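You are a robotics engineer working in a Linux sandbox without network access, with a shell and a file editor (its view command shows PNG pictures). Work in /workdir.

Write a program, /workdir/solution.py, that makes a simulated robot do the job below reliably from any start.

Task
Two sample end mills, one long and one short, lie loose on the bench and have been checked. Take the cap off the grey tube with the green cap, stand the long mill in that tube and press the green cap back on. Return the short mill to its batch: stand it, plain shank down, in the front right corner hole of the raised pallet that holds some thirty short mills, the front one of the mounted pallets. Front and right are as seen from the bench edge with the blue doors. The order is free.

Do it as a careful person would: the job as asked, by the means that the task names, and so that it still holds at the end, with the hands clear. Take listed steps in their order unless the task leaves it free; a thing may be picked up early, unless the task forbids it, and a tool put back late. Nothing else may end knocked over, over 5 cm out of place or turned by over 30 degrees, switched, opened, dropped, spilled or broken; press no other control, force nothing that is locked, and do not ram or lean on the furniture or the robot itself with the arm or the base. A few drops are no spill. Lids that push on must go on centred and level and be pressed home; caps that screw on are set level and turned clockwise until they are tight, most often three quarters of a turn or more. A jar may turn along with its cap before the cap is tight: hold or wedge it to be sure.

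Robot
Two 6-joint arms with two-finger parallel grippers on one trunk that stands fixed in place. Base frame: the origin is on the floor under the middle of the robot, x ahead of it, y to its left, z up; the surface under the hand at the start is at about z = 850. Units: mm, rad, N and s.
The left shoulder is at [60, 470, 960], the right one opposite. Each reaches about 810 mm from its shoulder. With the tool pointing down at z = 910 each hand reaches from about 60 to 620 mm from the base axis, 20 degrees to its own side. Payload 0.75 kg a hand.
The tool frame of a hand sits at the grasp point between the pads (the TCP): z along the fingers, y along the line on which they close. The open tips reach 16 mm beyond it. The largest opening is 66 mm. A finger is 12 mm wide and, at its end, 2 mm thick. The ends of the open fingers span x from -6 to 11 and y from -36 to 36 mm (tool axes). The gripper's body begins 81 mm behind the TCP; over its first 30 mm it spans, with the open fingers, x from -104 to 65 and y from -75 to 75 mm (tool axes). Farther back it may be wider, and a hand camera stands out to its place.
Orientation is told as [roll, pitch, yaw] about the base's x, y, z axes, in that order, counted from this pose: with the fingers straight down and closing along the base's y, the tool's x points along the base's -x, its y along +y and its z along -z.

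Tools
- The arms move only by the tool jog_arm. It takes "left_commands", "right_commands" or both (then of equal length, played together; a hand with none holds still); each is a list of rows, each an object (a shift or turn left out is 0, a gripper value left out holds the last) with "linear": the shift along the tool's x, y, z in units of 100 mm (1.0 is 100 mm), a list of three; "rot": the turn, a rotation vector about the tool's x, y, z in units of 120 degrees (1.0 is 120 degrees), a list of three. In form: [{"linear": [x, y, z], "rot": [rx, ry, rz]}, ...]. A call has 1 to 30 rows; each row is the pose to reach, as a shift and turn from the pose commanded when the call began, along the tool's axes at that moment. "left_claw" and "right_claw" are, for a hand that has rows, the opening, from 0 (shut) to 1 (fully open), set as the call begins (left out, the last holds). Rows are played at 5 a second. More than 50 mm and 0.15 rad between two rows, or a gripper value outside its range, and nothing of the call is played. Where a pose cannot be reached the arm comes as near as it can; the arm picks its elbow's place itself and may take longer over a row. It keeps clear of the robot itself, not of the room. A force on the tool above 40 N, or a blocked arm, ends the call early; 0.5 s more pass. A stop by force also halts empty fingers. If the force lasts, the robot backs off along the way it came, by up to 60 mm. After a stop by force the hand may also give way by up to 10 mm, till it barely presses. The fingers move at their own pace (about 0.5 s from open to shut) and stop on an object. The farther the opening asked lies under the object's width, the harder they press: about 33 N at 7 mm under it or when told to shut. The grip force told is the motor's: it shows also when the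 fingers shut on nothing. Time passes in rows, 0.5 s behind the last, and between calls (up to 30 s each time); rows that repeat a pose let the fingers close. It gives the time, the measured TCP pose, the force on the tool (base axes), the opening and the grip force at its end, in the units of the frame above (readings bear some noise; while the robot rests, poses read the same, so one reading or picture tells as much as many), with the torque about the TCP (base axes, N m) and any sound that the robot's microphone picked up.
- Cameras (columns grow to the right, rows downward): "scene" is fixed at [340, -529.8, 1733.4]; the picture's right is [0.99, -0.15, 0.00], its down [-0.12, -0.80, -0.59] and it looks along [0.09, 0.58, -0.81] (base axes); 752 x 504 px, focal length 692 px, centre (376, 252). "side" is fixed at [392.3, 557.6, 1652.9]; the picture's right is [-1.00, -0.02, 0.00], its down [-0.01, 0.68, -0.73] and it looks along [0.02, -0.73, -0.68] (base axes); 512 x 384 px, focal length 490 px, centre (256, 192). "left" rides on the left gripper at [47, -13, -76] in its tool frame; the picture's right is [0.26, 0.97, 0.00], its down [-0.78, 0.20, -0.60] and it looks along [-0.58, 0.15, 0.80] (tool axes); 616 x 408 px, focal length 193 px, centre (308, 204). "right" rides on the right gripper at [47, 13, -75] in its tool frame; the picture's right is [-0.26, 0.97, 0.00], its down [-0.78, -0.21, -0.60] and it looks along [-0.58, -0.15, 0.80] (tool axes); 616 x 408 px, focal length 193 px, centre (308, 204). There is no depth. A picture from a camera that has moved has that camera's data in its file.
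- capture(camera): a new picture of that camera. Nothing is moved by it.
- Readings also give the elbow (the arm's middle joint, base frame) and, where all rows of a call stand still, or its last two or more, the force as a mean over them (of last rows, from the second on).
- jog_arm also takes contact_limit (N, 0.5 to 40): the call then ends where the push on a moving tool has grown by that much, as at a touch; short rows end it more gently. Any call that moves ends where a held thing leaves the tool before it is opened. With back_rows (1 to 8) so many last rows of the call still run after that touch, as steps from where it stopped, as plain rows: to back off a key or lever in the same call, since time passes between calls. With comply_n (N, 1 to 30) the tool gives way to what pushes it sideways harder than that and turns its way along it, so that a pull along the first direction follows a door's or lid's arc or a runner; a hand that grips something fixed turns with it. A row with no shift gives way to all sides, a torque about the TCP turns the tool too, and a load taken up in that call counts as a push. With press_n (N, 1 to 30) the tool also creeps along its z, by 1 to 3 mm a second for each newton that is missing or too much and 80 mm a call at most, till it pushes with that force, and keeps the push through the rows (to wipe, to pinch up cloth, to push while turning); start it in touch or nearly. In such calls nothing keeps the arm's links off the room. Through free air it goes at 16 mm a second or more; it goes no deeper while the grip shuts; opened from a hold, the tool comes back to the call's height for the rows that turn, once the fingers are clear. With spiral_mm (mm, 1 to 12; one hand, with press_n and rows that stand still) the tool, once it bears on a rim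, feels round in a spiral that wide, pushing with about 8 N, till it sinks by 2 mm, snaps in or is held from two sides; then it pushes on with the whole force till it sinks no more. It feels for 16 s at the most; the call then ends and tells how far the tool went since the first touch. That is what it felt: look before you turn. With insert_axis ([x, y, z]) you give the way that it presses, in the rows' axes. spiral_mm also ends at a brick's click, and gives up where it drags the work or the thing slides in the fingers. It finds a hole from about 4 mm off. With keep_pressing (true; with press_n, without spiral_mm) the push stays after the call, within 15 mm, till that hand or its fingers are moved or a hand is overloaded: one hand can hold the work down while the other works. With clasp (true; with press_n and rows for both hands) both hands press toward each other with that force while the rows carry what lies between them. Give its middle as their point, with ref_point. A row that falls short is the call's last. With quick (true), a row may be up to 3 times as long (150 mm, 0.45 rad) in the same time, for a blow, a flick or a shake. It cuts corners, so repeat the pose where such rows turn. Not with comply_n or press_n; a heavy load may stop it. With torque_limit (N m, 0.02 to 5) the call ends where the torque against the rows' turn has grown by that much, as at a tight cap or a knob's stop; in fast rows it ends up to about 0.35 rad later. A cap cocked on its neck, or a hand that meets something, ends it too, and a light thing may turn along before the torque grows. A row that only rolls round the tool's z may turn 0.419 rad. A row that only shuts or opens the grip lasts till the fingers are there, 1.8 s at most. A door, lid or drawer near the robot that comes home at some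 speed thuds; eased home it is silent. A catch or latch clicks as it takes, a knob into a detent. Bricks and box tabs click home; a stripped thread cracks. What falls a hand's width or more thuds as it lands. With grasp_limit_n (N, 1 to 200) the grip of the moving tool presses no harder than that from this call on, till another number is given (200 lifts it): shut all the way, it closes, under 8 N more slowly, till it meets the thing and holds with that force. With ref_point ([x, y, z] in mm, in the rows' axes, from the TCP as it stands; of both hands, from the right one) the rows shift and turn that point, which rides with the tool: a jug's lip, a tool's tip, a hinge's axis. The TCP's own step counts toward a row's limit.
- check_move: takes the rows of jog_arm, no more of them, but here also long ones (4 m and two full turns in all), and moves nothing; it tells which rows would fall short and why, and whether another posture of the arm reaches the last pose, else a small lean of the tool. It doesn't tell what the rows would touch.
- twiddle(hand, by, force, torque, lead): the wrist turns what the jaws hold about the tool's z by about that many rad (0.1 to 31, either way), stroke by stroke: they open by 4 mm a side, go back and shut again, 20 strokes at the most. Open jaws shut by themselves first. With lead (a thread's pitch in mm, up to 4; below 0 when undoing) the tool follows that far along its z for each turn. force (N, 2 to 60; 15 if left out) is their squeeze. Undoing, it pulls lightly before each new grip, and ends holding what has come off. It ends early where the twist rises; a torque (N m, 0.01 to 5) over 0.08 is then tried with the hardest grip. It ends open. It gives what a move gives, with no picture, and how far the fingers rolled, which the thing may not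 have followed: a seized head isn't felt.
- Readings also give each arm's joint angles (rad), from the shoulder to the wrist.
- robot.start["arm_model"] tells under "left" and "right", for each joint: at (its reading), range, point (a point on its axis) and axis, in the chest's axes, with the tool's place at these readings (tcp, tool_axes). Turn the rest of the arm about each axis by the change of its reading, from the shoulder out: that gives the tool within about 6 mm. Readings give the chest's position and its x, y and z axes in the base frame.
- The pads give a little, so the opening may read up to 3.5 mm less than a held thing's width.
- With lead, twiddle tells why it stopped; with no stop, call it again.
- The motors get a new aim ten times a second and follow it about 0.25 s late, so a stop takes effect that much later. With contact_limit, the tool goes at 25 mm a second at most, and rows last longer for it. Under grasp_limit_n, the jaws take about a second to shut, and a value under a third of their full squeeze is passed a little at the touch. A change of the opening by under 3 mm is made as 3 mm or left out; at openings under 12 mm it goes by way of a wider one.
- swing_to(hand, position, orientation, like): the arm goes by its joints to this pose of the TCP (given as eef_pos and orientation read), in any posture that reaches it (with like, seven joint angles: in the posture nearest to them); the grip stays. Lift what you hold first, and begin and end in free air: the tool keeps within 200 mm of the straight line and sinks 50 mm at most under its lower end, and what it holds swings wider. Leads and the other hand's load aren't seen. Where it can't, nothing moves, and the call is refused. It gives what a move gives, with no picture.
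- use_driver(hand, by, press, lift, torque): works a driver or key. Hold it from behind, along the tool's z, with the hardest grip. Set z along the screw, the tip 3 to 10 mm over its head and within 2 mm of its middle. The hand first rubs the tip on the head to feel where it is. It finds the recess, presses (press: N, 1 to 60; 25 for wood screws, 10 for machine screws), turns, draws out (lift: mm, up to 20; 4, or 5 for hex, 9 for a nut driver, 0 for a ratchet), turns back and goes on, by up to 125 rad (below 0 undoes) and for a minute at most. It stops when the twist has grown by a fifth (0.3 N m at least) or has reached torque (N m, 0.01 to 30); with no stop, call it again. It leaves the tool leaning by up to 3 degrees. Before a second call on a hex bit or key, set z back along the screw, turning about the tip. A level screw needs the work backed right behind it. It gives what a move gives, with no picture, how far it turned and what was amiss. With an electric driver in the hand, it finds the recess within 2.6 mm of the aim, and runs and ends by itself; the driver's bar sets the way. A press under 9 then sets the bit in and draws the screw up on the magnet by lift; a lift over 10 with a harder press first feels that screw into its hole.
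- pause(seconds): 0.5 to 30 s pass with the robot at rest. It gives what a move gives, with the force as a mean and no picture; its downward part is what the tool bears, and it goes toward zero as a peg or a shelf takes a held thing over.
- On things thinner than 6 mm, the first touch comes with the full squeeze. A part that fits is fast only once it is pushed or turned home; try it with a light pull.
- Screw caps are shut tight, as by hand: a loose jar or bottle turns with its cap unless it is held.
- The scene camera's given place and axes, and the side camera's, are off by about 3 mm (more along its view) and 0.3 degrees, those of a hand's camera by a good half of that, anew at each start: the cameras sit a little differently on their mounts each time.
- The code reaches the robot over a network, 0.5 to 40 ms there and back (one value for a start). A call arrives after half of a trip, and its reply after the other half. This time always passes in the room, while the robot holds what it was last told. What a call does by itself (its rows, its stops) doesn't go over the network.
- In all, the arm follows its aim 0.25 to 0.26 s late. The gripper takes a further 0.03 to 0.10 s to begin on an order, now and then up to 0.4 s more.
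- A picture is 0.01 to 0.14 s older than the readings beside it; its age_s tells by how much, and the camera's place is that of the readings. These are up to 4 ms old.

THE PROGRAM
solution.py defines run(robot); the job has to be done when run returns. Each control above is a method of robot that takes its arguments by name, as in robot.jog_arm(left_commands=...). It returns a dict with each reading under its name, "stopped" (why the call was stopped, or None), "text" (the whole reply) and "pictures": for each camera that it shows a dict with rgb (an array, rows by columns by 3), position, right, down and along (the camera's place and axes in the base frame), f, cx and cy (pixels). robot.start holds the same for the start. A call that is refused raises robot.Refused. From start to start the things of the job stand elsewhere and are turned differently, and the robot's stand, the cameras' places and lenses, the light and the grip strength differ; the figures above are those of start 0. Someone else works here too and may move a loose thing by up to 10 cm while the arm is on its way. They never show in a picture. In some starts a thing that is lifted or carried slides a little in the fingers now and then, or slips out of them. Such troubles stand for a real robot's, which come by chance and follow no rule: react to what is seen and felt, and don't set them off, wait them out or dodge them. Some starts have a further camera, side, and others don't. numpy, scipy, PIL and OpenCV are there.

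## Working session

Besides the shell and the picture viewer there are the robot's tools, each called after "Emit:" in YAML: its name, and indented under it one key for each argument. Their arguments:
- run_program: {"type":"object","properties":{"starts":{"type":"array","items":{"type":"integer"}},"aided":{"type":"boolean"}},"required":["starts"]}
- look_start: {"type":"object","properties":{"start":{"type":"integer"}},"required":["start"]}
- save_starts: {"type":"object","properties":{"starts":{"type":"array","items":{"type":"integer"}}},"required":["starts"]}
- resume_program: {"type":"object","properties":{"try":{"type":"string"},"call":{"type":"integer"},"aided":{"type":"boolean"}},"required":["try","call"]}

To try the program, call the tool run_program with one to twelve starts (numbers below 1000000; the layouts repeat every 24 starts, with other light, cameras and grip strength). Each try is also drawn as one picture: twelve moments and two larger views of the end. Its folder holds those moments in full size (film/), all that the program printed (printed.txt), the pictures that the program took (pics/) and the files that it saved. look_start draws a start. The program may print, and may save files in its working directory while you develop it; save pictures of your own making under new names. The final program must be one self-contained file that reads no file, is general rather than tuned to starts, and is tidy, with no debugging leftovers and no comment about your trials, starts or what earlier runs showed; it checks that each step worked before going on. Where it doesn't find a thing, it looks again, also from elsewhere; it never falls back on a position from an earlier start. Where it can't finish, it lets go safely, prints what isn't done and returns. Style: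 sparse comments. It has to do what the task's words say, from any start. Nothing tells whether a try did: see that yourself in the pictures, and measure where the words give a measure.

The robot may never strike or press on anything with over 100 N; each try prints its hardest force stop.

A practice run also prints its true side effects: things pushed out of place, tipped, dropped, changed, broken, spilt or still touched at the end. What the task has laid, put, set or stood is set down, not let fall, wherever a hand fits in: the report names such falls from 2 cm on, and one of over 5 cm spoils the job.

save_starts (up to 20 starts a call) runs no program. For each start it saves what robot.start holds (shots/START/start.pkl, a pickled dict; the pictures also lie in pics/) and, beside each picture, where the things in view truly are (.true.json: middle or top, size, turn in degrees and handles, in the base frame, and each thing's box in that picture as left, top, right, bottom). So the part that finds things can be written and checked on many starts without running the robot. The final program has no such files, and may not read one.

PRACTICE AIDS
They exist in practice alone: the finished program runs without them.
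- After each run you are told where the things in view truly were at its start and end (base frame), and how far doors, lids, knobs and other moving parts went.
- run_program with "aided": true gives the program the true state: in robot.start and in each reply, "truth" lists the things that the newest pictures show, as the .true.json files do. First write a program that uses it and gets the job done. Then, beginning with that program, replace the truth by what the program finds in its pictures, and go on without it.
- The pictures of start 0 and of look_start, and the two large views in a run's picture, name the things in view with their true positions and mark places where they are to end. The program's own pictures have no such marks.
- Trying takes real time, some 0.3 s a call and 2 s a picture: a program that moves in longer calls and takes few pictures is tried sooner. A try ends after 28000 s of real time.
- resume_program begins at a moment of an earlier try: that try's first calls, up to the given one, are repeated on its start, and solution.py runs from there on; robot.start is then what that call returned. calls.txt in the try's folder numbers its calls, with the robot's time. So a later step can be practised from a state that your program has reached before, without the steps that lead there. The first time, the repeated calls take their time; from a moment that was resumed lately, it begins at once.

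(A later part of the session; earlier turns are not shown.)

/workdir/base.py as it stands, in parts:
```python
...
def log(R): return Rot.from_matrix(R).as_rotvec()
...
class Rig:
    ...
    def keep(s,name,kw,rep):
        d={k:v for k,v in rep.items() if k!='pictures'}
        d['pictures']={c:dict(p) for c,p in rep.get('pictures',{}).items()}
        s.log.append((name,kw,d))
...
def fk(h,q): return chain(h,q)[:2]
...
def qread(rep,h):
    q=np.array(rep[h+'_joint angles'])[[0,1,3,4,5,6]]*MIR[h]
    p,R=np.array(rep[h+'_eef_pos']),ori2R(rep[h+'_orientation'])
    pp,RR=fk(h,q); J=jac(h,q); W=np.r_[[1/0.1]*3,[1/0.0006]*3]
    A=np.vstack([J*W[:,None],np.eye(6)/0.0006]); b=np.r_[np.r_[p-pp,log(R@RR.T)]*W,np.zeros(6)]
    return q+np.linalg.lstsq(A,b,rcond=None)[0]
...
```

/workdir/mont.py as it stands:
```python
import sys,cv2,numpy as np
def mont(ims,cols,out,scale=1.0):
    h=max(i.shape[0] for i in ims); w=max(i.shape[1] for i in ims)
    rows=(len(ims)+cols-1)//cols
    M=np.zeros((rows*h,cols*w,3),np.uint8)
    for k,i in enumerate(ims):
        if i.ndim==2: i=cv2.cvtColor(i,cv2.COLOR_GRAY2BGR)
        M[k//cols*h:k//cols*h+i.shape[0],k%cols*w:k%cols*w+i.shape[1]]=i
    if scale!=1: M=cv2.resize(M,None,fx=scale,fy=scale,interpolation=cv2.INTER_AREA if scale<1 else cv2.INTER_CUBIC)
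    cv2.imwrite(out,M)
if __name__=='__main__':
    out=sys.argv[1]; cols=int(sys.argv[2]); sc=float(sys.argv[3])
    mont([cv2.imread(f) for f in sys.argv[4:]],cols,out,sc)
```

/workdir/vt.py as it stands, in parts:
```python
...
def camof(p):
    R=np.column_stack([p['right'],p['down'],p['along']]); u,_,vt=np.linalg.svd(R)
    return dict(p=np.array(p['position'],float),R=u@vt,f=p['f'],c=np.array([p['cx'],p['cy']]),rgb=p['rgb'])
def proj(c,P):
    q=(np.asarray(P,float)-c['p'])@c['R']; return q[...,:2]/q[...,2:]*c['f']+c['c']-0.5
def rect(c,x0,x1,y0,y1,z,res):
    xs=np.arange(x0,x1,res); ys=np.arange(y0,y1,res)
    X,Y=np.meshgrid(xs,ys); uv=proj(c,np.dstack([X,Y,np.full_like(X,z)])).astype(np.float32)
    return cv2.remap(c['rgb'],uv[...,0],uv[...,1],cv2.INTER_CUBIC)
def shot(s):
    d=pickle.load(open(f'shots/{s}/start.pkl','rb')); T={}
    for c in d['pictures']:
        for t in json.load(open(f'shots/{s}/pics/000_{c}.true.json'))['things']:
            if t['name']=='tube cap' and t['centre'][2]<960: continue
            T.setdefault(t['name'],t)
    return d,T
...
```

Emit:
run_program:
  starts: [0,1,3,6]
  aided: true

```text
start 0: the program ran to its end; ended at 167 s after 91 calls; force stops 0; side effects: none; picture: runs/005_start0/film.png
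truly, at the start (base frame, mm): long tool tube middle [453.0, 51.0, 917.0], turned -138.0 degrees; long sample mill middle [341.0, 100.0, 855.0], turned -90.0 degrees; tube top [453.0, 51.0, 854.0], turned -138.0 degrees; short sample mill middle [361.0, -170.0, 855.0], turned -90.0 degrees; front pallet front right hole top [631.0, -157.0, 977.0], turned -90.0 degrees; tube cap middle [453.0, 51.0, 980.0], turned -138.0 degrees; short end mill middle [631.0, -96.0, 1021.0], turned 157.0 degrees; short end mill middle [631.0, -77.0, 1021.0], turned -108.0 degrees; short end mill middle [631.0, -57.0, 1021.0], turned 136.0 degrees; short end mill middle [651.0, -96.0, 1021.0], turned -174.0 degrees; short end mill middle [651.0, -77.0, 1021.0], turned 79.0 degrees; short end mill middle [651.0, -56.0, 1021.0], turned 82.0 degrees; short end mill middle [671.0, -96.0, 1021.0], turned -128.0 degrees; short end mill middle [671.0, -76.0, 1021.0], turned 44.0 degrees; short end mill middle [671.0, -57.0, 1021.0], turned 147.0 degrees
truly, at the end (base frame, mm): long tool tube middle [453.0, 51.0, 917.0], turned -138.0 degrees; long sample mill middle [341.0, 100.0, 855.0], turned -90.0 degrees; tube top [453.0, 51.0, 854.0], turned -138.0 degrees; short sample mill middle [361.0, -170.0, 855.0], turned -90.0 degrees; front pallet front right hole top [631.0, -157.0, 977.0], turned -90.0 degrees; tube cap middle [350.0, 520.0, 940.0], turned -90.0 degrees; short tool tube middle [350.0, 520.0, 897.0], turned -90.0 degrees; tube cap middle [350.0, 600.0, 940.0], turned -90.0 degrees; short tool tube middle [350.0, 600.0, 897.0], turned -90.0 degrees; tube cap middle [453.0, 51.0, 980.0], turned -138.0 degrees
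[ 631. -157.  977.]
right [ 0.5  0.2  1.2 -0.2  1.2  1. ] (np.float64(2.0564359163509196), 3) [  0.1 -23.2  -3.5  -1.6  -5.3   1.5]
right [ 0.5  0.5  0.9 -0.3  1.2  2.3] (np.float64(0.7337087052792186), 2) [  0.3 -24.4  -9.6  -0.8  -0.   -0.9]
right [ 0.7  0.6  0.4 -0.2  1.6  0. ] (np.float64(5.46144128265337), 3) [  0.  -25.1 -10.5  -1.1  -0.1   1.9]
right [0.4 0.6 0.4 0.1 1.7 1.7] (np.float64(2.3692193756270115), 3) [ -0.  -25.3  -5.3   1.8  -1.9   1.7]
right [ 0.6  0.5  0.6 -0.2  1.4  0.6] (np.float64(3.689601650747429), 3) [  0.8 -26.9  -4.9  -1.5  -0.4   1.5]
right [0.5 0.4 0.9 0.3 1.  0.2] (np.float64(2.176148803106919), 3) [  1.7 -28.4  -6.8  -1.   -1.9   4.8]
right [ 0.5  0.3  1.   0.3  1.  -0.3] (np.float64(1.1544096670236028), 3) [  1.8 -25.2  -4.2   2.5  -3.1  -0.7]
right [ 0.4  0.1  1.5  0.5  0.7 -2. ] (np.float64(0.963117437287709), 0) [ -0.2 -25.3  -4.7   5.9  -3.4  -2.4]
right [ 0.6  0.4  0.9  0.1  0.9 -1.8] (np.float64(0.3448989428401788), 1) [ -0.1 -20.1 -10.3   1.5  -4.7  -1.1]
right [ 0.6  0.4  1.  -0.3  1.4 -2.4] (np.float64(0.5522994188227731), 2) [ -1.  -19.9 -11.4  -1.1   0.7  -2.9]
right [0.4 0.2 1.2 0.2 0.9 0.4] (np.float64(2.2289744335690806), 3) [  1.3 -24.  -11.3  -0.8  -0.2   1.9]
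right [ 0.5  0.4  1.  -0.2  0.8  2.3] (np.float64(0.6405683300002085), 0) [  0.5 -23.3 -10.7  -0.9   1.    1.7]
right [0.5 0.3 1.  0.1 1.2 2. ] (np.float64(0.7701254333119634), 0) [  1.8 -24.8  -9.4  -1.1  -0.1   1.2]
right [ 0.6  0.5  0.8 -0.3  1.2  2.4] (np.float64(1.3539639757363724), 3) [  1.2 -16.  -13.8  -3.7   4.1  -2.1]
right [ 0.7  0.7  0.5 -0.4  1.5  1.9] (np.float64(0.8056200520687193), 3) [  3.  -14.5 -22.2  -4.3   8.7  -4. ]
right [ 0.8  0.6  0.6 -0.5  1.4  1.2] (np.float64(12.702640778738614), 3) [  0.4 -19.9 -23.8  -3.8   6.6  -3.7]

start 1: the program ran to its end; ended at 228 s after 150 calls; force stops 0; side effects: none; picture: runs/005_start1/film.png
truly, at the start (base frame, mm): long tool tube middle [420.0, 27.0, 917.0], turned 101.0 degrees; long sample mill middle [291.0, 200.0, 855.0], turned -90.0 degrees; tube top [420.0, 27.0, 854.0], turned 101.0 degrees; short sample mill middle [310.0, -70.0, 855.0], turned -90.0 degrees; front pallet front right hole top [581.0, -57.0, 977.0], turned -90.0 degrees; tube cap middle [420.0, 27.0, 980.0], turned 101.0 degrees; short end mill middle [581.0, 43.0, 1021.0], turned 136.0 degrees; short end mill middle [581.0, 23.0, 1021.0], turned -108.0 degrees; short end mill middle [601.0, 43.0, 1021.0], turned 82.0 degrees; short end mill middle [581.0, 3.0, 1021.0], turned 157.0 degrees; short end mill middle [601.0, 23.0, 1021.0], turned 79.0 degrees; short end mill middle [621.0, 43.0, 1021.0], turned 147.0 degrees; short end mill middle [601.0, 4.0, 1021.0], turned -174.0 degrees; short end mill middle [621.0, 23.0, 1021.0], turned 44.0 degrees; short end mill middle [621.0, 3.0, 1021.0], turned -128.0 degrees; short end mill middle [641.0, 43.0, 1021.0], turned 86.0 degrees
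truly, at the end (base frame, mm): long tool tube middle [420.0, 27.0, 917.0], turned 101.0 degrees; long sample mill middle [291.0, 200.0, 855.0], turned -90.0 degrees; tube top [420.0, 27.0, 854.0], turned 101.0 degrees; short sample mill middle [310.0, -70.0, 855.0], turned -90.0 degrees; front pallet front right hole top [581.0, -57.0, 977.0], turned -90.0 degrees; tube cap middle [300.0, 620.0, 940.0], turned -90.0 degrees; short tool tube middle [300.0, 620.0, 897.0], turned -90.0 degrees; tube cap middle [300.0, 700.0, 940.0], turned -90.0 degrees; measure key middle [560.0, 380.0, 889.0], slid to -0.0 (shut 0.0, open 4.0); short tool tube middle [300.0, 700.0, 897.0], turned -90.0 degrees; gauge probe middle [616.0, 396.0, 897.0], slid to 0.0 (shut 0.0, open 80.0); pulse key middle [546.0, -625.0, 909.0], slid to -0.0 (shut 0.0, open 4.0); tube cap middle [420.0, 27.0, 980.0], turned 101.0 degrees
truly, parts that move: measure key slides from 0 (shut) to 4 (open) mm: -0 at the start, -0 to -0 on the way, -0 at the end; gauge probe slides from 0 (shut) to 80 (open) mm: 0 at the start, 0 to 0 on the way, 0 at the end; pulse key slides from 0 (shut) to 4 (open) mm: -0 at the start, -0 to -0 on the way, -0 at the end
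 [  0.5 -21.7  -7.4  -2.1  -2.4   6.5]
left [-0.9  0.   1.6  0.8  0.9 -2.4] (np.float64(0.8978714520689541), 0) [  0.3 -19.9  -7.6   2.1  -2.5   3.8]
left [-0.8  0.   1.6  0.8  0.5 -1.7] (np.float64(0.3376470938386115), 2) [ -0.8 -20.8  -7.8   4.8  -0.3   0.2]
left [-0.9  0.3  1.3  0.8  0.9 -1.6] (np.float64(0.7072098016839868), 1) [ -0.3 -18.5  -9.3   2.9  -2.5   2.4]
left [-0.9  0.2  1.3  0.9  1.1 -2. ] (np.float64(0.8211330542151424), 2) [  0.4 -23.2  -8.2   3.   -1.3   2.6]
left [-0.8  0.1  1.4  0.7  1.  -1.3] (np.float64(0.9795428069425414), 0) [  0.7 -21.6 -10.4   2.7  -0.1   1.5]
left [-0.9  0.2  1.3  0.7  1.1 -0.5] (np.float64(0.5276283580556772), 2) [  0.5 -17.9 -10.2   3.7  -0.7   2. ]
right [ 0.6  0.1  1.4  0.4  0.7 -0.3] (np.float64(0.7188267892148519), 1) [  0.5 -19.8  -6.3   1.   -0.9   0.4]
right [ 0.5  0.2  1.4  0.1  0.3 -0.8] (np.float64(1.1240220908262595), 3) [ -0.1 -23.1  -6.1   0.9  -2.8   0.3]
right [ 0.7  0.2  1.5 -0.   0.5 -1.3] (np.float64(0.29476057023890456), 3) [  0.2 -22.9  -5.6   1.7  -2.1   2.1]
right [ 0.8  0.1  1.5 -0.4  0.7 -2. ] (np.float64(0.6434120160425648), 1) [  0.2 -20.3  -5.5  -4.6  -2.3   5.6]
right [ 0.6  0.1  1.5  0.1  0.9 -2.4] (np.float64(0.9794771836702928), 3) [  0.2 -19.7  -7.   -4.6   0.2   4.3]
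right [ 0.8  0.2  1.2 -0.5  1.2 -2.3] (np.float64(0.4806252759405745), 3) [  1.7 -19.5  -8.9  -4.    0.9   2.8]
right [ 1.   0.4  1.  -0.6  1.1 -2.8] (np.float64(0.30916327078764516), 2) [  1.9 -21.5  -9.9  -0.4   1.5  -1.5]
right [ 0.9  0.7  0.4 -0.5  1.6 -2.3] (np.float64(2.9905907080037326), 3) [  0.3 -24.6  -9.5  -1.4   1.2  -0.1]
right [ 1.1  0.6  0.9 -0.9  1.1 -2. ] (np.float64(0.7047127886347854), 0) [  0.3 -29.4  -7.4  -1.3   1.5  -1. ]
right [ 1.1  0.7  0.7 -1.   1.6 -1.7] (np.float64(0.44001967224028277), 0) [ -0.3 -27.7  -3.4  -3.3  -1.7   0.3]
right [ 1.1  0.7  0.7 -0.9  1.5 -2.1] (np.float64(1.4863552321651698), 3) [ -0.1 -23.   -7.7  -3.5  -1.6   0.7]
right [ 1.   0.5  0.9 -0.7  1.4 -2.9] (np.float64(0.31332711671590036), 0) [  0.4 -24.3  -7.7  -4.8  -0.8  -0.6]
right [ 0.9  0.3  1.2 -0.6  0.9 -1.5] (np.float64(0.480965062980147), 1) [ -0.5 -24.4  -7.9  -1.3  -1.9  -3.9]
right [ 1.   0.4  1.1 -0.7  1.  -2.3] (np.float64(0.6386362853567491), 0) [  0.1 -22.6  -7.1  -1.1  -2.1  -3. ]
right [ 1.   0.6  1.1 -0.9  0.9 -1.4] (np.float64(0.7877578085595489), 0) [ -0.1 -21.8  -7.1  -1.9  -3.2  -0.6]
right [ 1.   0.3  1.4 -0.9  0.6 -1.5] (np.float64(0.7358353369318306), 0) [ -0.9 -23.7  -7.    1.   -3.   -2.7]

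start 3: the program ran to its end; ended at 139 s after 72 calls; force stops 0; side effects: none; picture: runs/005_start3/film.png
truly, at the start (base frame, mm): long tool tube middle [396.0, 20.0, 917.0], turned -120.0 degrees; long sample mill middle [341.0, 150.0, 855.0], turned -90.0 degrees; tube top [396.0, 20.0, 854.0], turned -120.0 degrees; short sample mill middle [360.0, -120.0, 855.0], turned -90.0 degrees; front pallet front right hole top [631.0, -107.0, 977.0], turned -90.0 degrees; tube cap middle [396.0, 20.0, 980.0], turned -120.0 degrees; short end mill middle [631.0, -47.0, 1021.0], turned 157.0 degrees; short end mill middle [631.0, -27.0, 1021.0], turned -108.0 degrees; short end mill middle [631.0, -7.0, 1021.0], turned 136.0 degrees; short end mill middle [651.0, -46.0, 1021.0], turned -174.0 degrees; short end mill middle [651.0, -27.0, 1021.0], turned 79.0 degrees; short end mill middle [651.0, -7.0, 1021.0], turned 82.0 degrees; short end mill middle [671.0, -47.0, 1021.0], turned -128.0 degrees; short end mill middle [671.0, -27.0, 1021.0], turned 44.0 degrees; short end mill middle [671.0, -7.0, 1021.0], turned 147.0 degrees; short end mill middle [691.0, -67.0, 1021.0], turned 159.0 degrees
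truly, at the end (base frame, mm): long tool tube middle [396.0, 20.0, 917.0], turned -120.0 degrees; long sample mill middle [341.0, 150.0, 855.0], turned -90.0 degrees; tube top [396.0, 20.0, 854.0], turned -120.0 degrees; short sample mill middle [360.0, -120.0, 855.0], turned -90.0 degrees; front pallet front right hole top [631.0, -107.0, 977.0], turned -90.0 degrees; tube cap middle [350.0, 570.0, 940.0], turned -90.0 degrees; short tool tube middle [350.0, 570.0, 897.0], turned -90.0 degrees; tube cap middle [350.0, 650.0, 940.0], turned -90.0 degrees; short tool tube middle [350.0, 650.0, 897.0], turned -90.0 degrees; tube cap middle [396.0, 20.0, 980.0], turned -120.0 degrees; measure key middle [610.0, 330.0, 889.0], slid to -0.0 (shut 0.0, open 4.0)
truly, parts that move: measure key slides from 0 (shut) to 4 (open) mm: -0 at the start, -0 to -0 on the way, -0 at the end
[ 631. -107.  977.]
right [0.3 0.2 1.5 0.8 0.8 1. ] (np.float64(0.41480775474114806), 3) [ -1.3 -22.8  -6.1   2.1  -1.9  -2.7]
right [0.2 0.2 1.6 1.2 1.  1.8] (np.float64(0.7558887265125858), 0) [  0.2 -22.8  -5.9   4.5  -3.3  -2.7]
right [0.4 0.4 1.1 0.5 1.  2.5] (np.float64(0.6668643435985968), 0) [  0.4 -21.5  -5.1   4.4  -3.2  -2.4]
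right [0.5 0.4 0.9 0.1 1.4 2. ] (np.float64(0.9637064921635579), 1) [  0.5 -24.   -5.6   3.4  -0.7  -2.2]
right [0.5 0.3 1.2 0.4 0.8 0.2] (np.float64(0.6512351905054431), 0) [  0.1 -24.1  -5.5   3.4  -1.9  -1.5]
right [0.6 0.3 1.2 0.3 0.5 0.6] (np.float64(0.7406921183089717), 1) [  0.3 -21.8  -8.4  -2.9  -2.6   1.5]
right [0.5 0.1 1.7 0.5 0.6 1.8] (np.float64(1.3984487734357745), 3) [  1.2 -21.2  -5.4  -5.   -4.8   5. ]
right [0.3 0.4 1.1 0.6 0.9 1.9] (np.float64(0.9784337845363799), 2) [ -0.7 -21.8  -8.9  -0.5   1.3   2.3]
right [0.4 0.2 1.3 0.4 0.7 2.2] (np.float64(0.9063585579133144), 0) [ -0.4 -24.   -8.2  -1.3   1.3   2.5]
right [ 0.6  0.2  1.5 -0.4  0.3  1.7] (np.float64(0.8971292030321493), 0) [ -0.6 -19.6  -7.5  -2.7  -3.4   2.2]
right [ 0.6  0.3  1.4 -0.1  0.7  2.6] (np.float64(0.642077879267285), 1) [ -0.2 -20.9  -7.4  -2.   -1.6   1.2]
right [ 0.6  0.3  1.2 -0.3  0.8  1.9] (np.float64(0.6223868146516021), 2) [ -0.1 -20.8  -8.2  -2.   -3.4   0.8]
right [ 0.5  0.3  1.  -0.1  1.1  2.7] (np.float64(0.6014685318813812), 1) [ -0.7 -17.9  -8.5  -1.3  -2.9  -0.4]
right [0.3 0.4 0.8 0.2 1.  2. ] (np.float64(0.9064969771016947), 0) [  0.8 -19.6  -5.4  -1.5  -5.9   1.3]
right [0.4 0.5 0.8 0.3 1.1 1.1] (np.float64(0.8229037215372771), 2) [ -0.5 -19.8  -6.6  -0.4  -3.7   1.7]
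right [0.4 0.5 0.7 0.3 1.2 1.3] (np.float64(0.8034480772175628), 2) [ -2.5 -20.4 -16.5   3.3   5.2  -2.3]

start 6: the program ran to its end; ended at 183 s after 82 calls; force stops 0; side effects: none; picture: runs/005_start6/film.png
truly, at the start (base frame, mm): long tool tube middle [461.0, 75.0, 917.0], turned 86.0 degrees; long sample mill middle [341.0, 200.0, 855.0], turned -90.0 degrees; tube top [461.0, 75.0, 854.0], turned 86.0 degrees; short sample mill middle [361.0, -70.0, 855.0], turned -90.0 degrees; front pallet front right hole top [631.0, -57.0, 977.0], turned -90.0 degrees; tube cap middle [461.0, 75.0, 980.0], turned 86.0 degrees; short end mill middle [631.0, 43.0, 1021.0], turned 136.0 degrees; short end mill middle [631.0, 23.0, 1021.0], turned -108.0 degrees; short end mill middle [631.0, 4.0, 1021.0], turned 157.0 degrees; short end mill middle [651.0, 44.0, 1021.0], turned 82.0 degrees; short end mill middle [651.0, 23.0, 1021.0], turned 79.0 degrees; short end mill middle [651.0, 4.0, 1021.0], turned -174.0 degrees; short end mill middle [671.0, 43.0, 1021.0], turned 147.0 degrees; short end mill middle [671.0, 24.0, 1021.0], turned 44.0 degrees; short end mill middle [671.0, 4.0, 1021.0], turned -128.0 degrees; short end mill middle [691.0, 43.0, 1021.0], turned 86.0 degrees
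truly, at the end (base frame, mm): long tool tube middle [461.0, 75.0, 917.0], turned 86.0 degrees; long sample mill middle [341.0, 200.0, 855.0], turned -90.0 degrees; tube top [461.0, 75.0, 854.0], turned 86.0 degrees; short sample mill middle [361.0, -70.0, 855.0], turned -90.0 degrees; front pallet front right hole top [631.0, -57.0, 977.0], turned -90.0 degrees; tube cap middle [350.0, 620.0, 940.0], turned -90.0 degrees; short tool tube middle [350.0, 620.0, 897.0], turned -90.0 degrees; tube cap middle [350.0, 700.0, 940.0], turned -90.0 degrees; tube cap middle [461.0, 75.0, 980.0], turned 86.0 degrees; short tool tube middle [350.0, 700.0, 897.0], turned -90.0 degrees; measure key middle [610.0, 380.0, 889.0], slid to -0.0 (shut 0.0, open 4.0)
truly, parts that move: measure key slides from 0 (shut) to 4 (open) mm: -0 at the start, -0 to -0 on the way, -0 at the end
[631. -57. 977.]
left [-0.5  0.2  1.4 -0.1  0.7  1.6] (np.float64(1.8513501678080768), 3) [  0.4 -19.3  -9.5  -1.5   2.2  -0.5]
left [-0.7  0.3  1.3  0.3  0.7  1.9] (np.float64(0.2791737109377537), 3) [  0.2 -22.5  -9.5  -0.1   1.5   0.1]
left [-0.9  0.4  0.9  0.9  1.3  2.9] (np.float64(0.7228252486934778), 2) [  0.7 -22.3  -9.2   2.5   1.1  -0.4]
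left [-0.8  0.4  1.2  0.9  1.1  2.4] (np.float64(1.2321568274121373), 3) [  2.1 -22.6 -13.8   0.9   0.4   3.3]
left [-0.9  0.6  0.8  0.7  1.3  2.1] (np.float64(1.289874109758358), 3) [  1.6 -32.9   4.6   3.   -7.7  -2.9]
left [-0.9  0.7  0.6  0.8  1.3  1.3] (np.float64(0.8023226856486664), 1) [  1.1 -25.9  -1.6   2.5  -3.8  -3.1]
left [-0.8  0.5  0.7  0.7  1.4 -0.4] (np.float64(0.8090731294307328), 1) [  0.8 -31.1  -3.6   3.2  -3.7  -1.1]
left [-1.   0.7  0.7  1.2  1.2  0.7] (np.float64(2.2049887141013644), 3) [  0.2 -22.4  -3.8   6.4  -0.9  -5.6]
left [-1.   0.6  0.6  0.9  1.6  2.1] (np.float64(0.7750240652003201), 1) [  0.4 -21.1  -4.6   4.2  -0.8  -2. ]
left [-1.   0.6  0.8  1.   1.3  0.6] (np.float64(3.257278414656184), 3) [ -1.4 -31.2  -2.6   6.2  -0.5  -2.8]
left [-0.8  0.4  1.1  0.8  1.1  0.7] (np.float64(0.47696005675666187), 1) [  0.  -30.6  -3.4   3.7  -1.5  -1. ]
left [-0.9  0.3  1.6  1.3  1.   2.1] (np.float64(0.7057977626226937), 3) [  0.2 -21.4  -4.7   3.1   1.7  -0.6]
left [-0.8  0.3  1.1  0.5  1.1  2. ] (np.float64(0.2638416961649216), 1) [ -0.4 -19.8 -13.    0.5   3.2  -0.2]
left [-0.8  0.1  1.5  0.3  0.7  2.6] (np.float64(0.8019596784082129), 0) [ -0.6 -20.9 -11.9   2.3   2.9  -2. ]
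left [-0.7  0.2  1.2  0.   0.8  2.1] (np.float64(0.32328374477910604), 0) [ -2.2 -21.1 -10.7   4.1   0.4  -7.5]
left [-0.6  0.1  1.6  0.2  0.3  1.7] (np.float64(0.9339731670954645), 0) [ -0.8 -23.3  -8.6   3.7  -0.3  -6.6]
```

```bash
cd /workdir
cat > pal.py <<'E'
from vt import *
from scipy.optimize import least_squares
from scipy.spatial.transform import Rotation as Rot
import itertools
def rv(v): return Rot.from_rotvec(v).as_matrix()
TOP=1011.
def pattern(X,Y):
    u=(X+10)%20-10; v=(Y+10)%20-10
    inside=(X>-10)&(X<150)&(Y>-10)&(Y<230)
    hole=(np.hypot(u,v)<6.9)|(20-np.abs(u)-np.abs(v)<4.5)
    frame=(X>-13)&(X<153)&(Y>-23)&(Y<243)
    out=np.where(inside,1.-hole,np.where(frame,1.25,0.5))
    for sx in (0,70,140):
        for sy in (-15.3,235.3): out=np.where(np.hypot(X-sx,Y-sy)<4,0.6,out)
    return out
def templ(x0,x1,y0,y1,res):
    X,Y=np.meshgrid(np.arange(x0,x1,res),np.arange(y0,y1,res))
    return np.mean([pattern(X+a*res,Y+b*res) for a in (-.375,-.125,.125,.375) for b in (-.375,-.125,.125,.375)],0).astype(np.float32)
def sample(c,img,P):
    q=(P-c['p'])@c['R']; z=np.maximum(q[...,2:],1e-3); uv=(q[...,:2]/z*c['f']+c['c']-0.5).astype(np.float32)
    return cv2.remap(img,uv[...,0],uv[...,1],cv2.INTER_LINEAR,borderValue=0)
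def plane(H,x0,x1,y0,y1,res):
    X,Y=np.meshgrid(np.arange(x0,x1,res),np.arange(y0,y1,res)); return np.dstack([X+H[0],Y+H[1],np.full(X.shape,TOP)])
def moved(c,x): return dict(c,p=c['p']+x[:3],R=rv(x[3:])@c['R'])
def fold(g,size):
    m=cv2.morphologyEx(g,cv2.MORPH_OPEN,cv2.getStructuringElement(cv2.MORPH_ELLIPSE,(size,size)))
    return m
def cells(c,gray,H,reach,minq=0.45):
    res=0.5; P=plane(H,-30,170,-30,250,res); G=sample(c,gray,P); ok=sample(c,np.ones_like(gray),P)>0.99
    out=[]; T=templ(-12,12.1,20-12,20+12.1,res) ; n=int(reach/res)
    for i in range(8):
        for j in range(12):
            cx=int((30+20*i)/res); cy=int((30+20*j)/res); k=24+n
            w=G[cy-k:cy+k+1,cx-k:cx+k+1]
            if not ok[cy-24:cy+25,cx-24:cx+25].all(): continue
            Pc=np.array([H[0]+20*i,H[1]+20*j,TOP]); uv=proj(c,[Pc,Pc+[1,0,0],Pc+[0,1,0]]); A=np.column_stack([uv[1]-uv[0],uv[2]-uv[0]])
            s=np.linalg.svd(A)[1]
            if s[1]<0.25: continue
            lvl=np.percentile(w,68)
            w=np.maximum(np.minimum(w,2*lvl*1.1-w),0.35*lvl).astype(np.float32)
            T=np.minimum(cached(i,j),1)
            M=cv2.matchTemplate(w,cv2.GaussianBlur(T,(0,0),max(0.6,0.6/s.mean()/res)),cv2.TM_CCOEFF_NORMED)
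            y,x=np.unravel_index(M.argmax(),M.shape)
            if M[y,x]<minq or not(0<x<2*n and 0<y<2*n): continue
            dx=0.5*(M[y,x-1]-M[y,x+1])/(M[y,x-1]-2*M[y,x]+M[y,x+1]); dy=0.5*(M[y-1,x]-M[y+1,x])/(M[y-1,x]-2*M[y,x]+M[y+1,x])
            out.append((Pc,proj(c,Pc+[(x+dx-n)*res,(y+dy-n)*res,0]),M[y,x],(i,j)))
    return out
_c={}
def cached(i,j):
    k=(min(i,1)+(i==7),min(j,1)+(j==11))
    if k not in _c: _c[k]=templ(20*i-12,20*i+12.1,20*j-12,20*j+12.1,0.5)
    return _c[k]
def refine(c0,x,gray,H):
    for reach in (5,3,2):
        m=cells(moved(c0,x),gray,H,reach)
        if len(m)<6: return x,0,[]
        P=np.array([a[0] for a in m]); uv=np.array([a[1] for a in m]); w=np.array([a[2] for a in m])**2*2
        f=lambda x: np.r_[((proj(moved(c0,x),P)-uv)*w[:,None]).ravel(),x[:3]/60,x[3:]/0.3]
        r=least_squares(f,x,loss='cauchy',f_scale=0.3*reach/2,x_scale=[1,1,1,.005,.005,.005]); x=r.x
    e=np.linalg.norm(proj(moved(c0,x),P)-uv,axis=1)
    return x,float(sum(a[2] for a,k in zip(m,e) if k<0.7)),[a for a,k in zip(m,e) if k<0.7]
def coarse(c,gray,H,side):
    res=2.; lg=np.log(cv2.GaussianBlur(gray,(0,0),0.7)+12)
    box=(-18,70,-28,52) if side=='right' else (-18,70,130,248)
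    T=templ(*box,res); out=[]
    for r in itertools.product(np.radians([-5,-2.5,0,2.5,5]),repeat=3):
        x=np.r_[0,0,0,r]; cc=moved(c,x)
        G=sample(cc,lg,plane(H,box[0]-30,box[1]+30,box[2]-30,box[3]+30,res))
        M=cv2.matchTemplate(G,T,cv2.TM_CCOEFF_NORMED); y,xx=np.unravel_index(M.argmax(),M.shape)
        x[:2]=-(np.array([xx,y])*res-30); out.append((M[y,xx],x))
    out.sort(key=lambda a:-a[0]); return out
def solve(c,H,side):
    gray=c['rgb'].astype(np.float32).mean(2); best=None
    for s,x in coarse(c,gray,H,side)[:3]:
        x,q,m=refine(c,x,gray,H)
        if best is None or q>best[1]: best=(x,q,m,s)
    return best
if __name__=='__main__':
    import sys
    np.set_printoptions(precision=1,suppress=True,linewidth=200)
    D=[];ims=[]
    for s in (0,1,3,6):
        L=pickle.load(open(f'runs/005_start{s}/log.pkl','rb')); H=np.array(shot(s)[1]['front pallet front right hole']['top'])+[-.3,0,0]
        for k,(n,kw,d) in enumerate(L):
            if n!='capture': continue
            h=kw['camera']; c=camof(d['pictures'][h]); x,q,m,sc=solve(c,H,h)
            D.append((s,h,L[k-1][2],c['p'],c['R'],x,q,[(a[0],a[1],a[2]) for a in m]))
            im=rect(moved(c,x),H[0]-35,H[0]+165,H[1]-35,H[1]+255,TOP,1.5)[...,::-1].copy()
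            im=np.clip(im*1.5,0,255).astype(np.uint8)
            for a in m: cv2.circle(im,(int((35+20*a[3][0])/1.5),int((35+20*a[3][1])/1.5)),2,(0,0,255),-1)
            cv2.putText(im,f'{len(ims)} {q:.0f}',(2,12),0,0.45,(0,255,255)); ims.append(im)
    pickle.dump(D,open('cal.pkl','wb')); mont(ims,14,'v/a.png')
E
time python3 pal.py
```

```text
real	0m58.044s
user	0m54.977s
sys	0m2.968s
```

View /workdir/v/a.png

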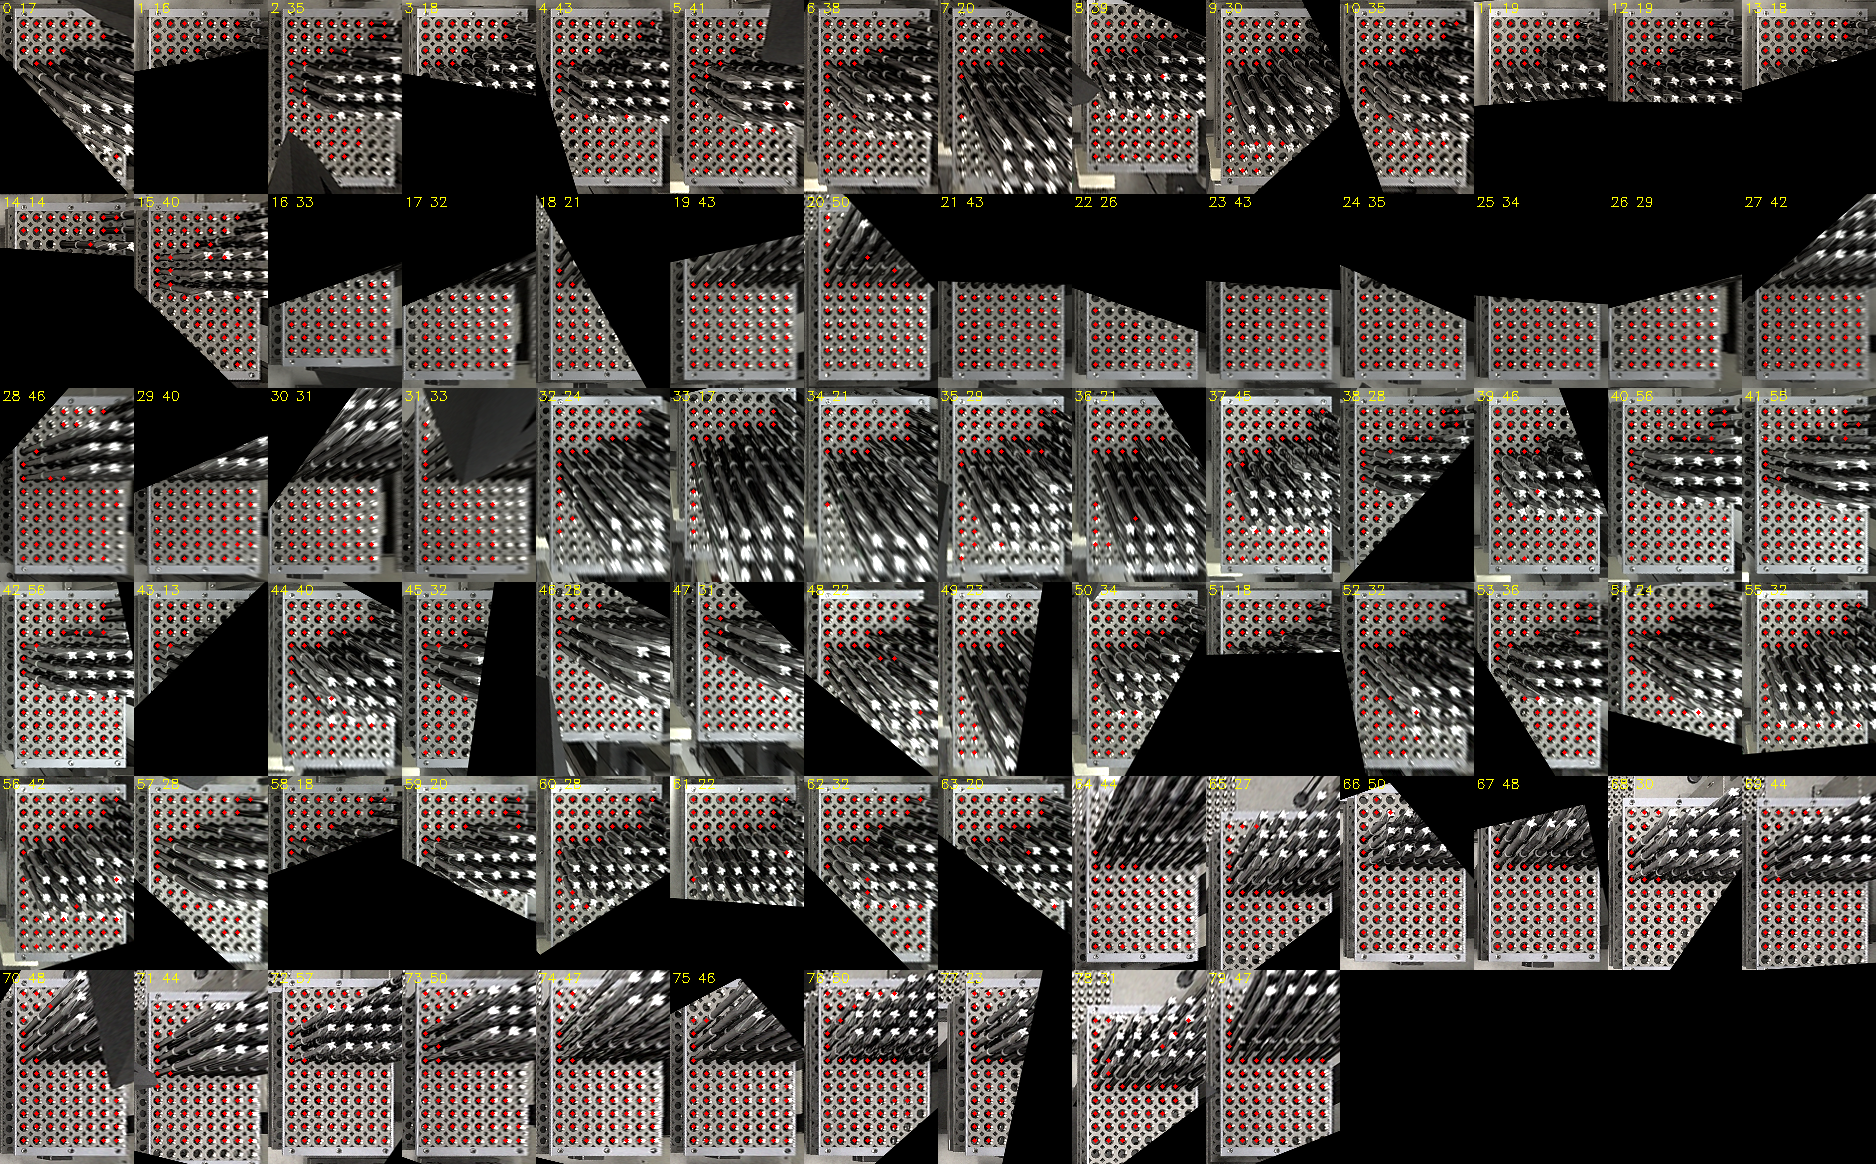

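```bash
cd /workdir; cat > t5.py <<'E'
exec(open('base.py').read())
np.set_printoptions(precision=1,suppress=True,linewidth=200)
D=pickle.load(open('cal.pkl','rb'))
for key in [(1,'left'),(1,'right'),(6,'left')]:
    print(key)
    for s,h,rep,cp,cR,x,qual,m in D:
        if (s,h)!=key: continue
        q=qread(rep,h); p,R=fk(h,q); dR=rv(x[3:]); dt=cp+x[:3]+dR@(p-cp)-p
        print(np.round(q,2)*10,'rot base',np.degrees(x[3:]),'tool',np.degrees(R.T@x[3:]),'tcp',dt,'tool',R.T@dt,round(qual))
s,h,rep,cp,cR,x,qual,m=D[20]; p,R=fk(h,qread(rep,h)); np.set_printoptions(precision=4); print(h,R.T@(cp-p),R.T@cR)
s,h,rep,cp,cR,x,qual,m=D[2]; p,R=fk(h,qread(rep,h)); print(h,R.T@(cp-p),R.T@cR)
s,h,rep,cp,cR,x,qual,m=D[40]; p,R=fk(h,qread(rep,h)); print(h,R.T@(cp-p),R.T@cR)
E
python3 t5.py
```

```text
(1, 'left')
[ -6.6   1.2  14.3   2.6  10.3 -17.9] rot base [-2.5  2.8  0.6] tool [-1.5  2.6 -2.3] tcp [ -3.  -14.4  -0.1] tool [14.2 -4.1  0.6] 33
[ -6.5   0.3  18.1   9.8   2.8 -26.4] rot base [-2.2  2.2  2.8] tool [-1.2 -1.4 -3.8] tcp [-15.8  15.6  -2.3] tool [ -8.3  10.5 -17.9] 32
[ -6.2   0.   18.6  -0.    3.7 -28.6] rot base [-2.3  2.6  1.9] tool [-0.7 -0.6 -3.8] tcp [1.4 9.9 0.4] tool [-4.9 -7.9 -3.9] 21
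[ -6.   -1.8  19.8   5.4   2.3 -26.8] rot base [-2.3  2.3  2.3] tool [-0.4 -1.2 -3.8] tcp [ 2.5 12.9 -2.4] tool [-12.8  -3.2  -2.3] 43
[ -5.   -1.6  18.7   0.6   4.8 -27.5] rot base [-2.6  2.3  1.4] tool [-1.  -0.5 -3.6] tcp [-0.7  8.1 -0.3] tool [-5.5 -5.  -3.4] 50
[ -7.    0.6  14.1   1.8  10.4 -22.5] rot base [-2.4  2.8  0.3] tool [-2.3  1.7 -2.2] tcp [-2.9  5.6  0.1] tool [-5.   2.2 -3.2] 43
[ -7.7   2.8  10.9   3.3  13.2 -25.6] rot base [-1.9  3.2  0. ] tool [-3.4  0.9 -1.3] tcp [-3.1  4.7 -1.1] tool [-5.2  2.1 -1.1] 26
[ -8.7   2.2  11.6   4.5  12.8 -24.2] rot base [-1.7  3.3  0.1] tool [-3.2  1.4 -1.4] tcp [-3.2  5.8 -2.8] tool [-5.7  4.4 -0.1] 43
[ -7.1   1.   13.4   1.8  10.8 -26. ] rot base [-2.2  2.9  0.3] tool [-2.9  0.7 -2.1] tcp [-3.1  5.3 -0. ] tool [-5.3  0.8 -3. ] 35
[ -6.8   1.4  15.7   5.9   6.3 -27. ] rot base [-2.2  2.7  1.8] tool [-2.  -0.5 -3.3] tcp [-0.2 11.2 -3.7] tool [-11.8   0.5  -0.2] 34
[ -8.8   0.3  16.1   8.4   8.9 -23.7] rot base [-1.6  3.3  1.7] tool [-3.   0.7 -2.5] tcp [-20.8  10.7  -5.4] tool [ -2.7  18.6 -15. ] 29
[ -8.    0.1  16.    7.6   5.4 -17.4] rot base [-2.1  2.8  1.5] tool [-1.4  1.  -3.4] tcp [ 2.1 13.2 -4.5] tool [-6.7 12.4 -1.1] 42
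[ -9.6   2.7  12.6   8.4   8.8 -15.5] rot base [-1.6  3.3  1.1] tool [-1.3  2.5 -2.5] tcp [ 1.7 11.5 -6.1] tool [-0.8 13.   2. ] 46
[ -9.5   2.3  13.1   8.9  10.7 -20.1] rot base [-1.6  3.4  1.2] tool [-2.7  2.1 -2. ] tcp [-0.3 10.6 -7.1] tool [-3.8 11.6  3.4] 40
[ -8.    0.9  14.6   7.1   9.6 -12.5] rot base [-2.1  3.3  0.9] tool [-0.3  3.2 -2.3] tcp [-21.2   9.   -5. ] tool [ 14.2  12.4 -14.2] 31
[-9.   1.8 13.3  7.3 11.  -5.4] rot base [-1.8  3.7  0.7] tool [ 2.3  2.9 -1.9] tcp [-1.5  8.  -5.7] tool [8.6 4.4 2.3] 33
(1, 'right')
[ 5.6  1.3 13.9  3.6  7.  -3.2] rot base [-0.3 -0.6  0.7] tool [-0.2 -0.1 -1. ] tcp [-0.   0.  -0.3] tool [ 0.3 -0.   0.2] 24
[ 5.3  1.6 14.5  0.7  2.9 -7.8] rot base [-0.8 -0.4  0.3] tool [-0.   0.1 -0.9] tcp [  0.3 -20.8  -1. ] tool [ 14.9 -10.8  -9.8] 17
[  6.9   1.7  14.7  -0.3   4.8 -12.8] rot base [-0.7 -0.3  0.5] tool [-0.2 -0.  -0.9] tcp [ 0.6 -1.1 -0.7] tool [1.4 0.3 0.2] 21
[  7.5   0.8  15.4  -3.6   6.6 -20.5] rot base [-0.8 -0.1  0.6] tool [-0.1 -0.2 -0.9] tcp [ 0.8 -1.2 -0.1] tool [0.9 1.1 0.2] 29
[  5.8   0.6  15.    0.8   9.2 -24.4] rot base [-0.4 -0.3  0.9] tool [ 0.1 -0.2 -1. ] tcp [ 0.8 -0.8  0.5] tool [ 1.   0.5 -0.3] 21
[  7.8   2.2  12.   -5.1  12.2 -23.2] rot base [-0.7  0.3  1. ] tool [ 0.1 -0.3 -1.2] tcp [ 0.3 -0.4 -0.7] tool [-0.2  0.4  0.7] 45
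[ 10.    4.3  10.4  -5.8  10.8 -28. ] rot base [-0.9  0.1  0.7] tool [ 0.1 -0.3 -1.1] tcp [ 0.4  0.2 -0.2] tool [0.2 0.  0.5] 28
[  9.    7.3   4.1  -4.8  15.9 -23.1] rot base [-0.7  0.3  1.2] tool [ 0.1 -0.3 -1.4] tcp [ 0.6 -0.3 -0.4] tool [0.3 0.3 0.7] 46
[ 10.6   5.9   9.1  -8.7  11.4 -20.1] rot base [-1.1  0.3  0.6] tool [-0.1 -0.4 -1.2] tcp [ 0.2 -1.  -1.1] tool [-0.9  1.   0.7] 56
[ 11.6   7.3   7.3 -10.1  15.7 -17.4] rot base [-1.1  0.9  0.6] tool [-0.2 -0.4 -1.4] tcp [-0.2 -0.6 -1.1] tool [-0.9  0.6  0.6] 55
[ 11.1   6.6   7.   -8.6  15.  -21.2] rot base [-1.1  0.6  0.8] tool [-0.  -0.4 -1.4] tcp [ 0.2 -0.3 -0.8] tool [-0.5  0.2  0.7] 56
[ 10.1   4.9   8.7  -6.5  13.8 -29.2] rot base [-1.1  0.4  0.9] tool [ 0.2 -0.3 -1.4] tcp [0.1 0.6 0.3] tool [ 0.6 -0.3 -0.2] 13
[  9.2   3.1  12.1  -5.7   8.6 -14.8] rot base [-0.9 -0.   0.6] tool [-0.2 -0.2 -1. ] tcp [ 0.3 -1.1 -0.9] tool [0.4 1.4 0.5] 40
[ 10.2   4.4  11.4  -7.   10.2 -23.2] rot base [-1.   0.1  0.7] tool [-0.  -0.3 -1.1] tcp [ 0.2 -0.6 -0.6] tool [-0.5  0.5  0.4] 32
[ 10.3   5.5  11.   -9.1   9.  -13.7] rot base [-1.1  0.2  0.5] tool [-0.3 -0.3 -1.1] tcp [  0.7 -41.4  -1.6] tool [17.7 37.  -5.7] 28
[ 10.5   3.1  14.5  -9.5   6.2 -15. ] rot base [-1.  -0.2  0.3] tool [-0.3 -0.2 -1. ] tcp [ 20.8 -41.3  -1.4] tool [20.6 41.4  0.3] 31
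(6, 'left')
[-5.2  1.6 14.3 -0.8  7.2 15.6] rot base [-4.2  1.8  0.7] tool [-0.5 -2.5 -3.8] tcp [1.7 8.  1.4] tool [ 7.6 -0.1 -3.2] 44
[-7.3  2.8 12.6  3.   7.  19.5] rot base [-3.5  2.7  0.7] tool [-0.9 -2.  -3.9] tcp [ 3.1 50.3 -1.5] tool [ 24.1 -41.3 -16.1] 27
[-8.7  3.9  9.6  8.8 13.3 28.7] rot base [-2.9  4.  -0.2] tool [-4.2 -2.1 -1.4] tcp [  2.3   9.5 -10.8] tool [-10.8  -0.8   9.7] 50
[-7.9  3.9 12.   9.2 11.  24.1] rot base [-3.3  3.8  1. ] tool [-2.6 -3.6 -2.4] tcp [  1.2  12.4 -10.7] tool [-11.7  -6.8   9.2] 48
[-8.9  6.   8.1  7.1 13.2 20.7] rot base [-3.1  4.  -0.2] tool [-1.8 -4.4 -1.7] tcp [ 1.1 29.2 -9.1] tool [ -2.8 -28.7  10.3] 30
[-9.4  6.9  6.   8.4 12.8 12.6] rot base [-2.7  4.  -0.5] tool [ 2.1 -4.  -1.8] tcp [  3.1  30.4 -10.5] tool [ 19.2 -24.    9.7] 44
[-7.8  5.4  7.1  7.2 13.8 -3.8] rot base [-3.3  3.5 -0.8] tool [ 4.1  2.3 -1.3] tcp [ 0.6  6.7 -9.7] tool [8.6 2.1 7.8] 48
[-9.9  6.9  7.4 11.6 11.9  7.1] rot base [-2.4  4.5  0.5] tool [ 4.3 -2.  -1.9] tcp [  6.2  34.7 -13. ] tool [ 27.  -21.9  14.3] 44
[-9.9  6.4  6.2  8.9 15.8 20.7] rot base [-2.5  4.5 -0.6] tool [-1.6 -4.9 -0.3] tcp [  2.4   9.4 -11.1] tool [-6.5 -7.3 11.1] 57
[-10.    6.    8.   10.1  13.3   6.1] rot base [-2.5  4.5  0.1] tool [ 4.6 -1.9 -1.4] tcp [  3.5  11.8 -12.7] tool [  8.2 -11.1  11. ] 50
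[-8.5  4.4 10.7  7.5 10.6  6.5] rot base [-3.1  3.8  0.4] tool [ 3.6 -1.9 -2.7] tcp [ 0.9 10.4 -9.5] tool [ 9.7 -8.   6.4] 47
[-9.   2.6 15.6 12.8  9.6 21.3] rot base [-2.6  4.   2.3] tool [-1.3 -4.3 -2.9] tcp [  3.2  17.2 -11.1] tool [-16.5  -8.9   8.8] 46
[-8.1  2.8 11.1  5.1 10.5 19.9] rot base [-3.3  3.3 -0.2] tool [-1.3 -3.5 -2.8] tcp [ 0.5  8.4 -5.6] tool [-0.8 -9.7  2.7] 50
[-8.1  1.5 14.6  3.   6.9 26.2] rot base [-3.4  2.9  0.9] tool [-2.  -0.9 -4. ] tcp [22.7  8.6 -1.3] tool [ 10.8 -18.1  12.2] 23
[-6.5  2.1 11.8  0.1  7.7 21. ] rot base [-3.8  2.2 -0. ] tool [-1.6 -1.8 -3.6] tcp [ 2.4 48.8  1. ] tool [ 27.6 -33.  -23.2] 31
[-6.   0.8 15.9  1.7  3.5 16.9] rot base [-3.8  2.1  1.5] tool [-0.3 -0.4 -4.5] tcp [ 4.9 13.4  0. ] tool [13.1 -5.3 -2.4] 47
left [ 47.1652 -13.6241 -75.2741] [[ 0.2564 -0.7755 -0.5769]
 [ 0.9666  0.2063  0.1523]
 [ 0.0009 -0.5967  0.8025]]
right [ 47.0308  13.6086 -75.0496] [[-0.2557 -0.7756 -0.5771]
 [ 0.9667 -0.2055 -0.1523]
 [-0.0005 -0.5968  0.8024]]
right [ 46.545   13.1975 -76.013 ] [[-0.2564 -0.7757 -0.5767]
 [ 0.9666 -0.2056 -0.1531]
 [ 0.0002 -0.5967  0.8025]]
```

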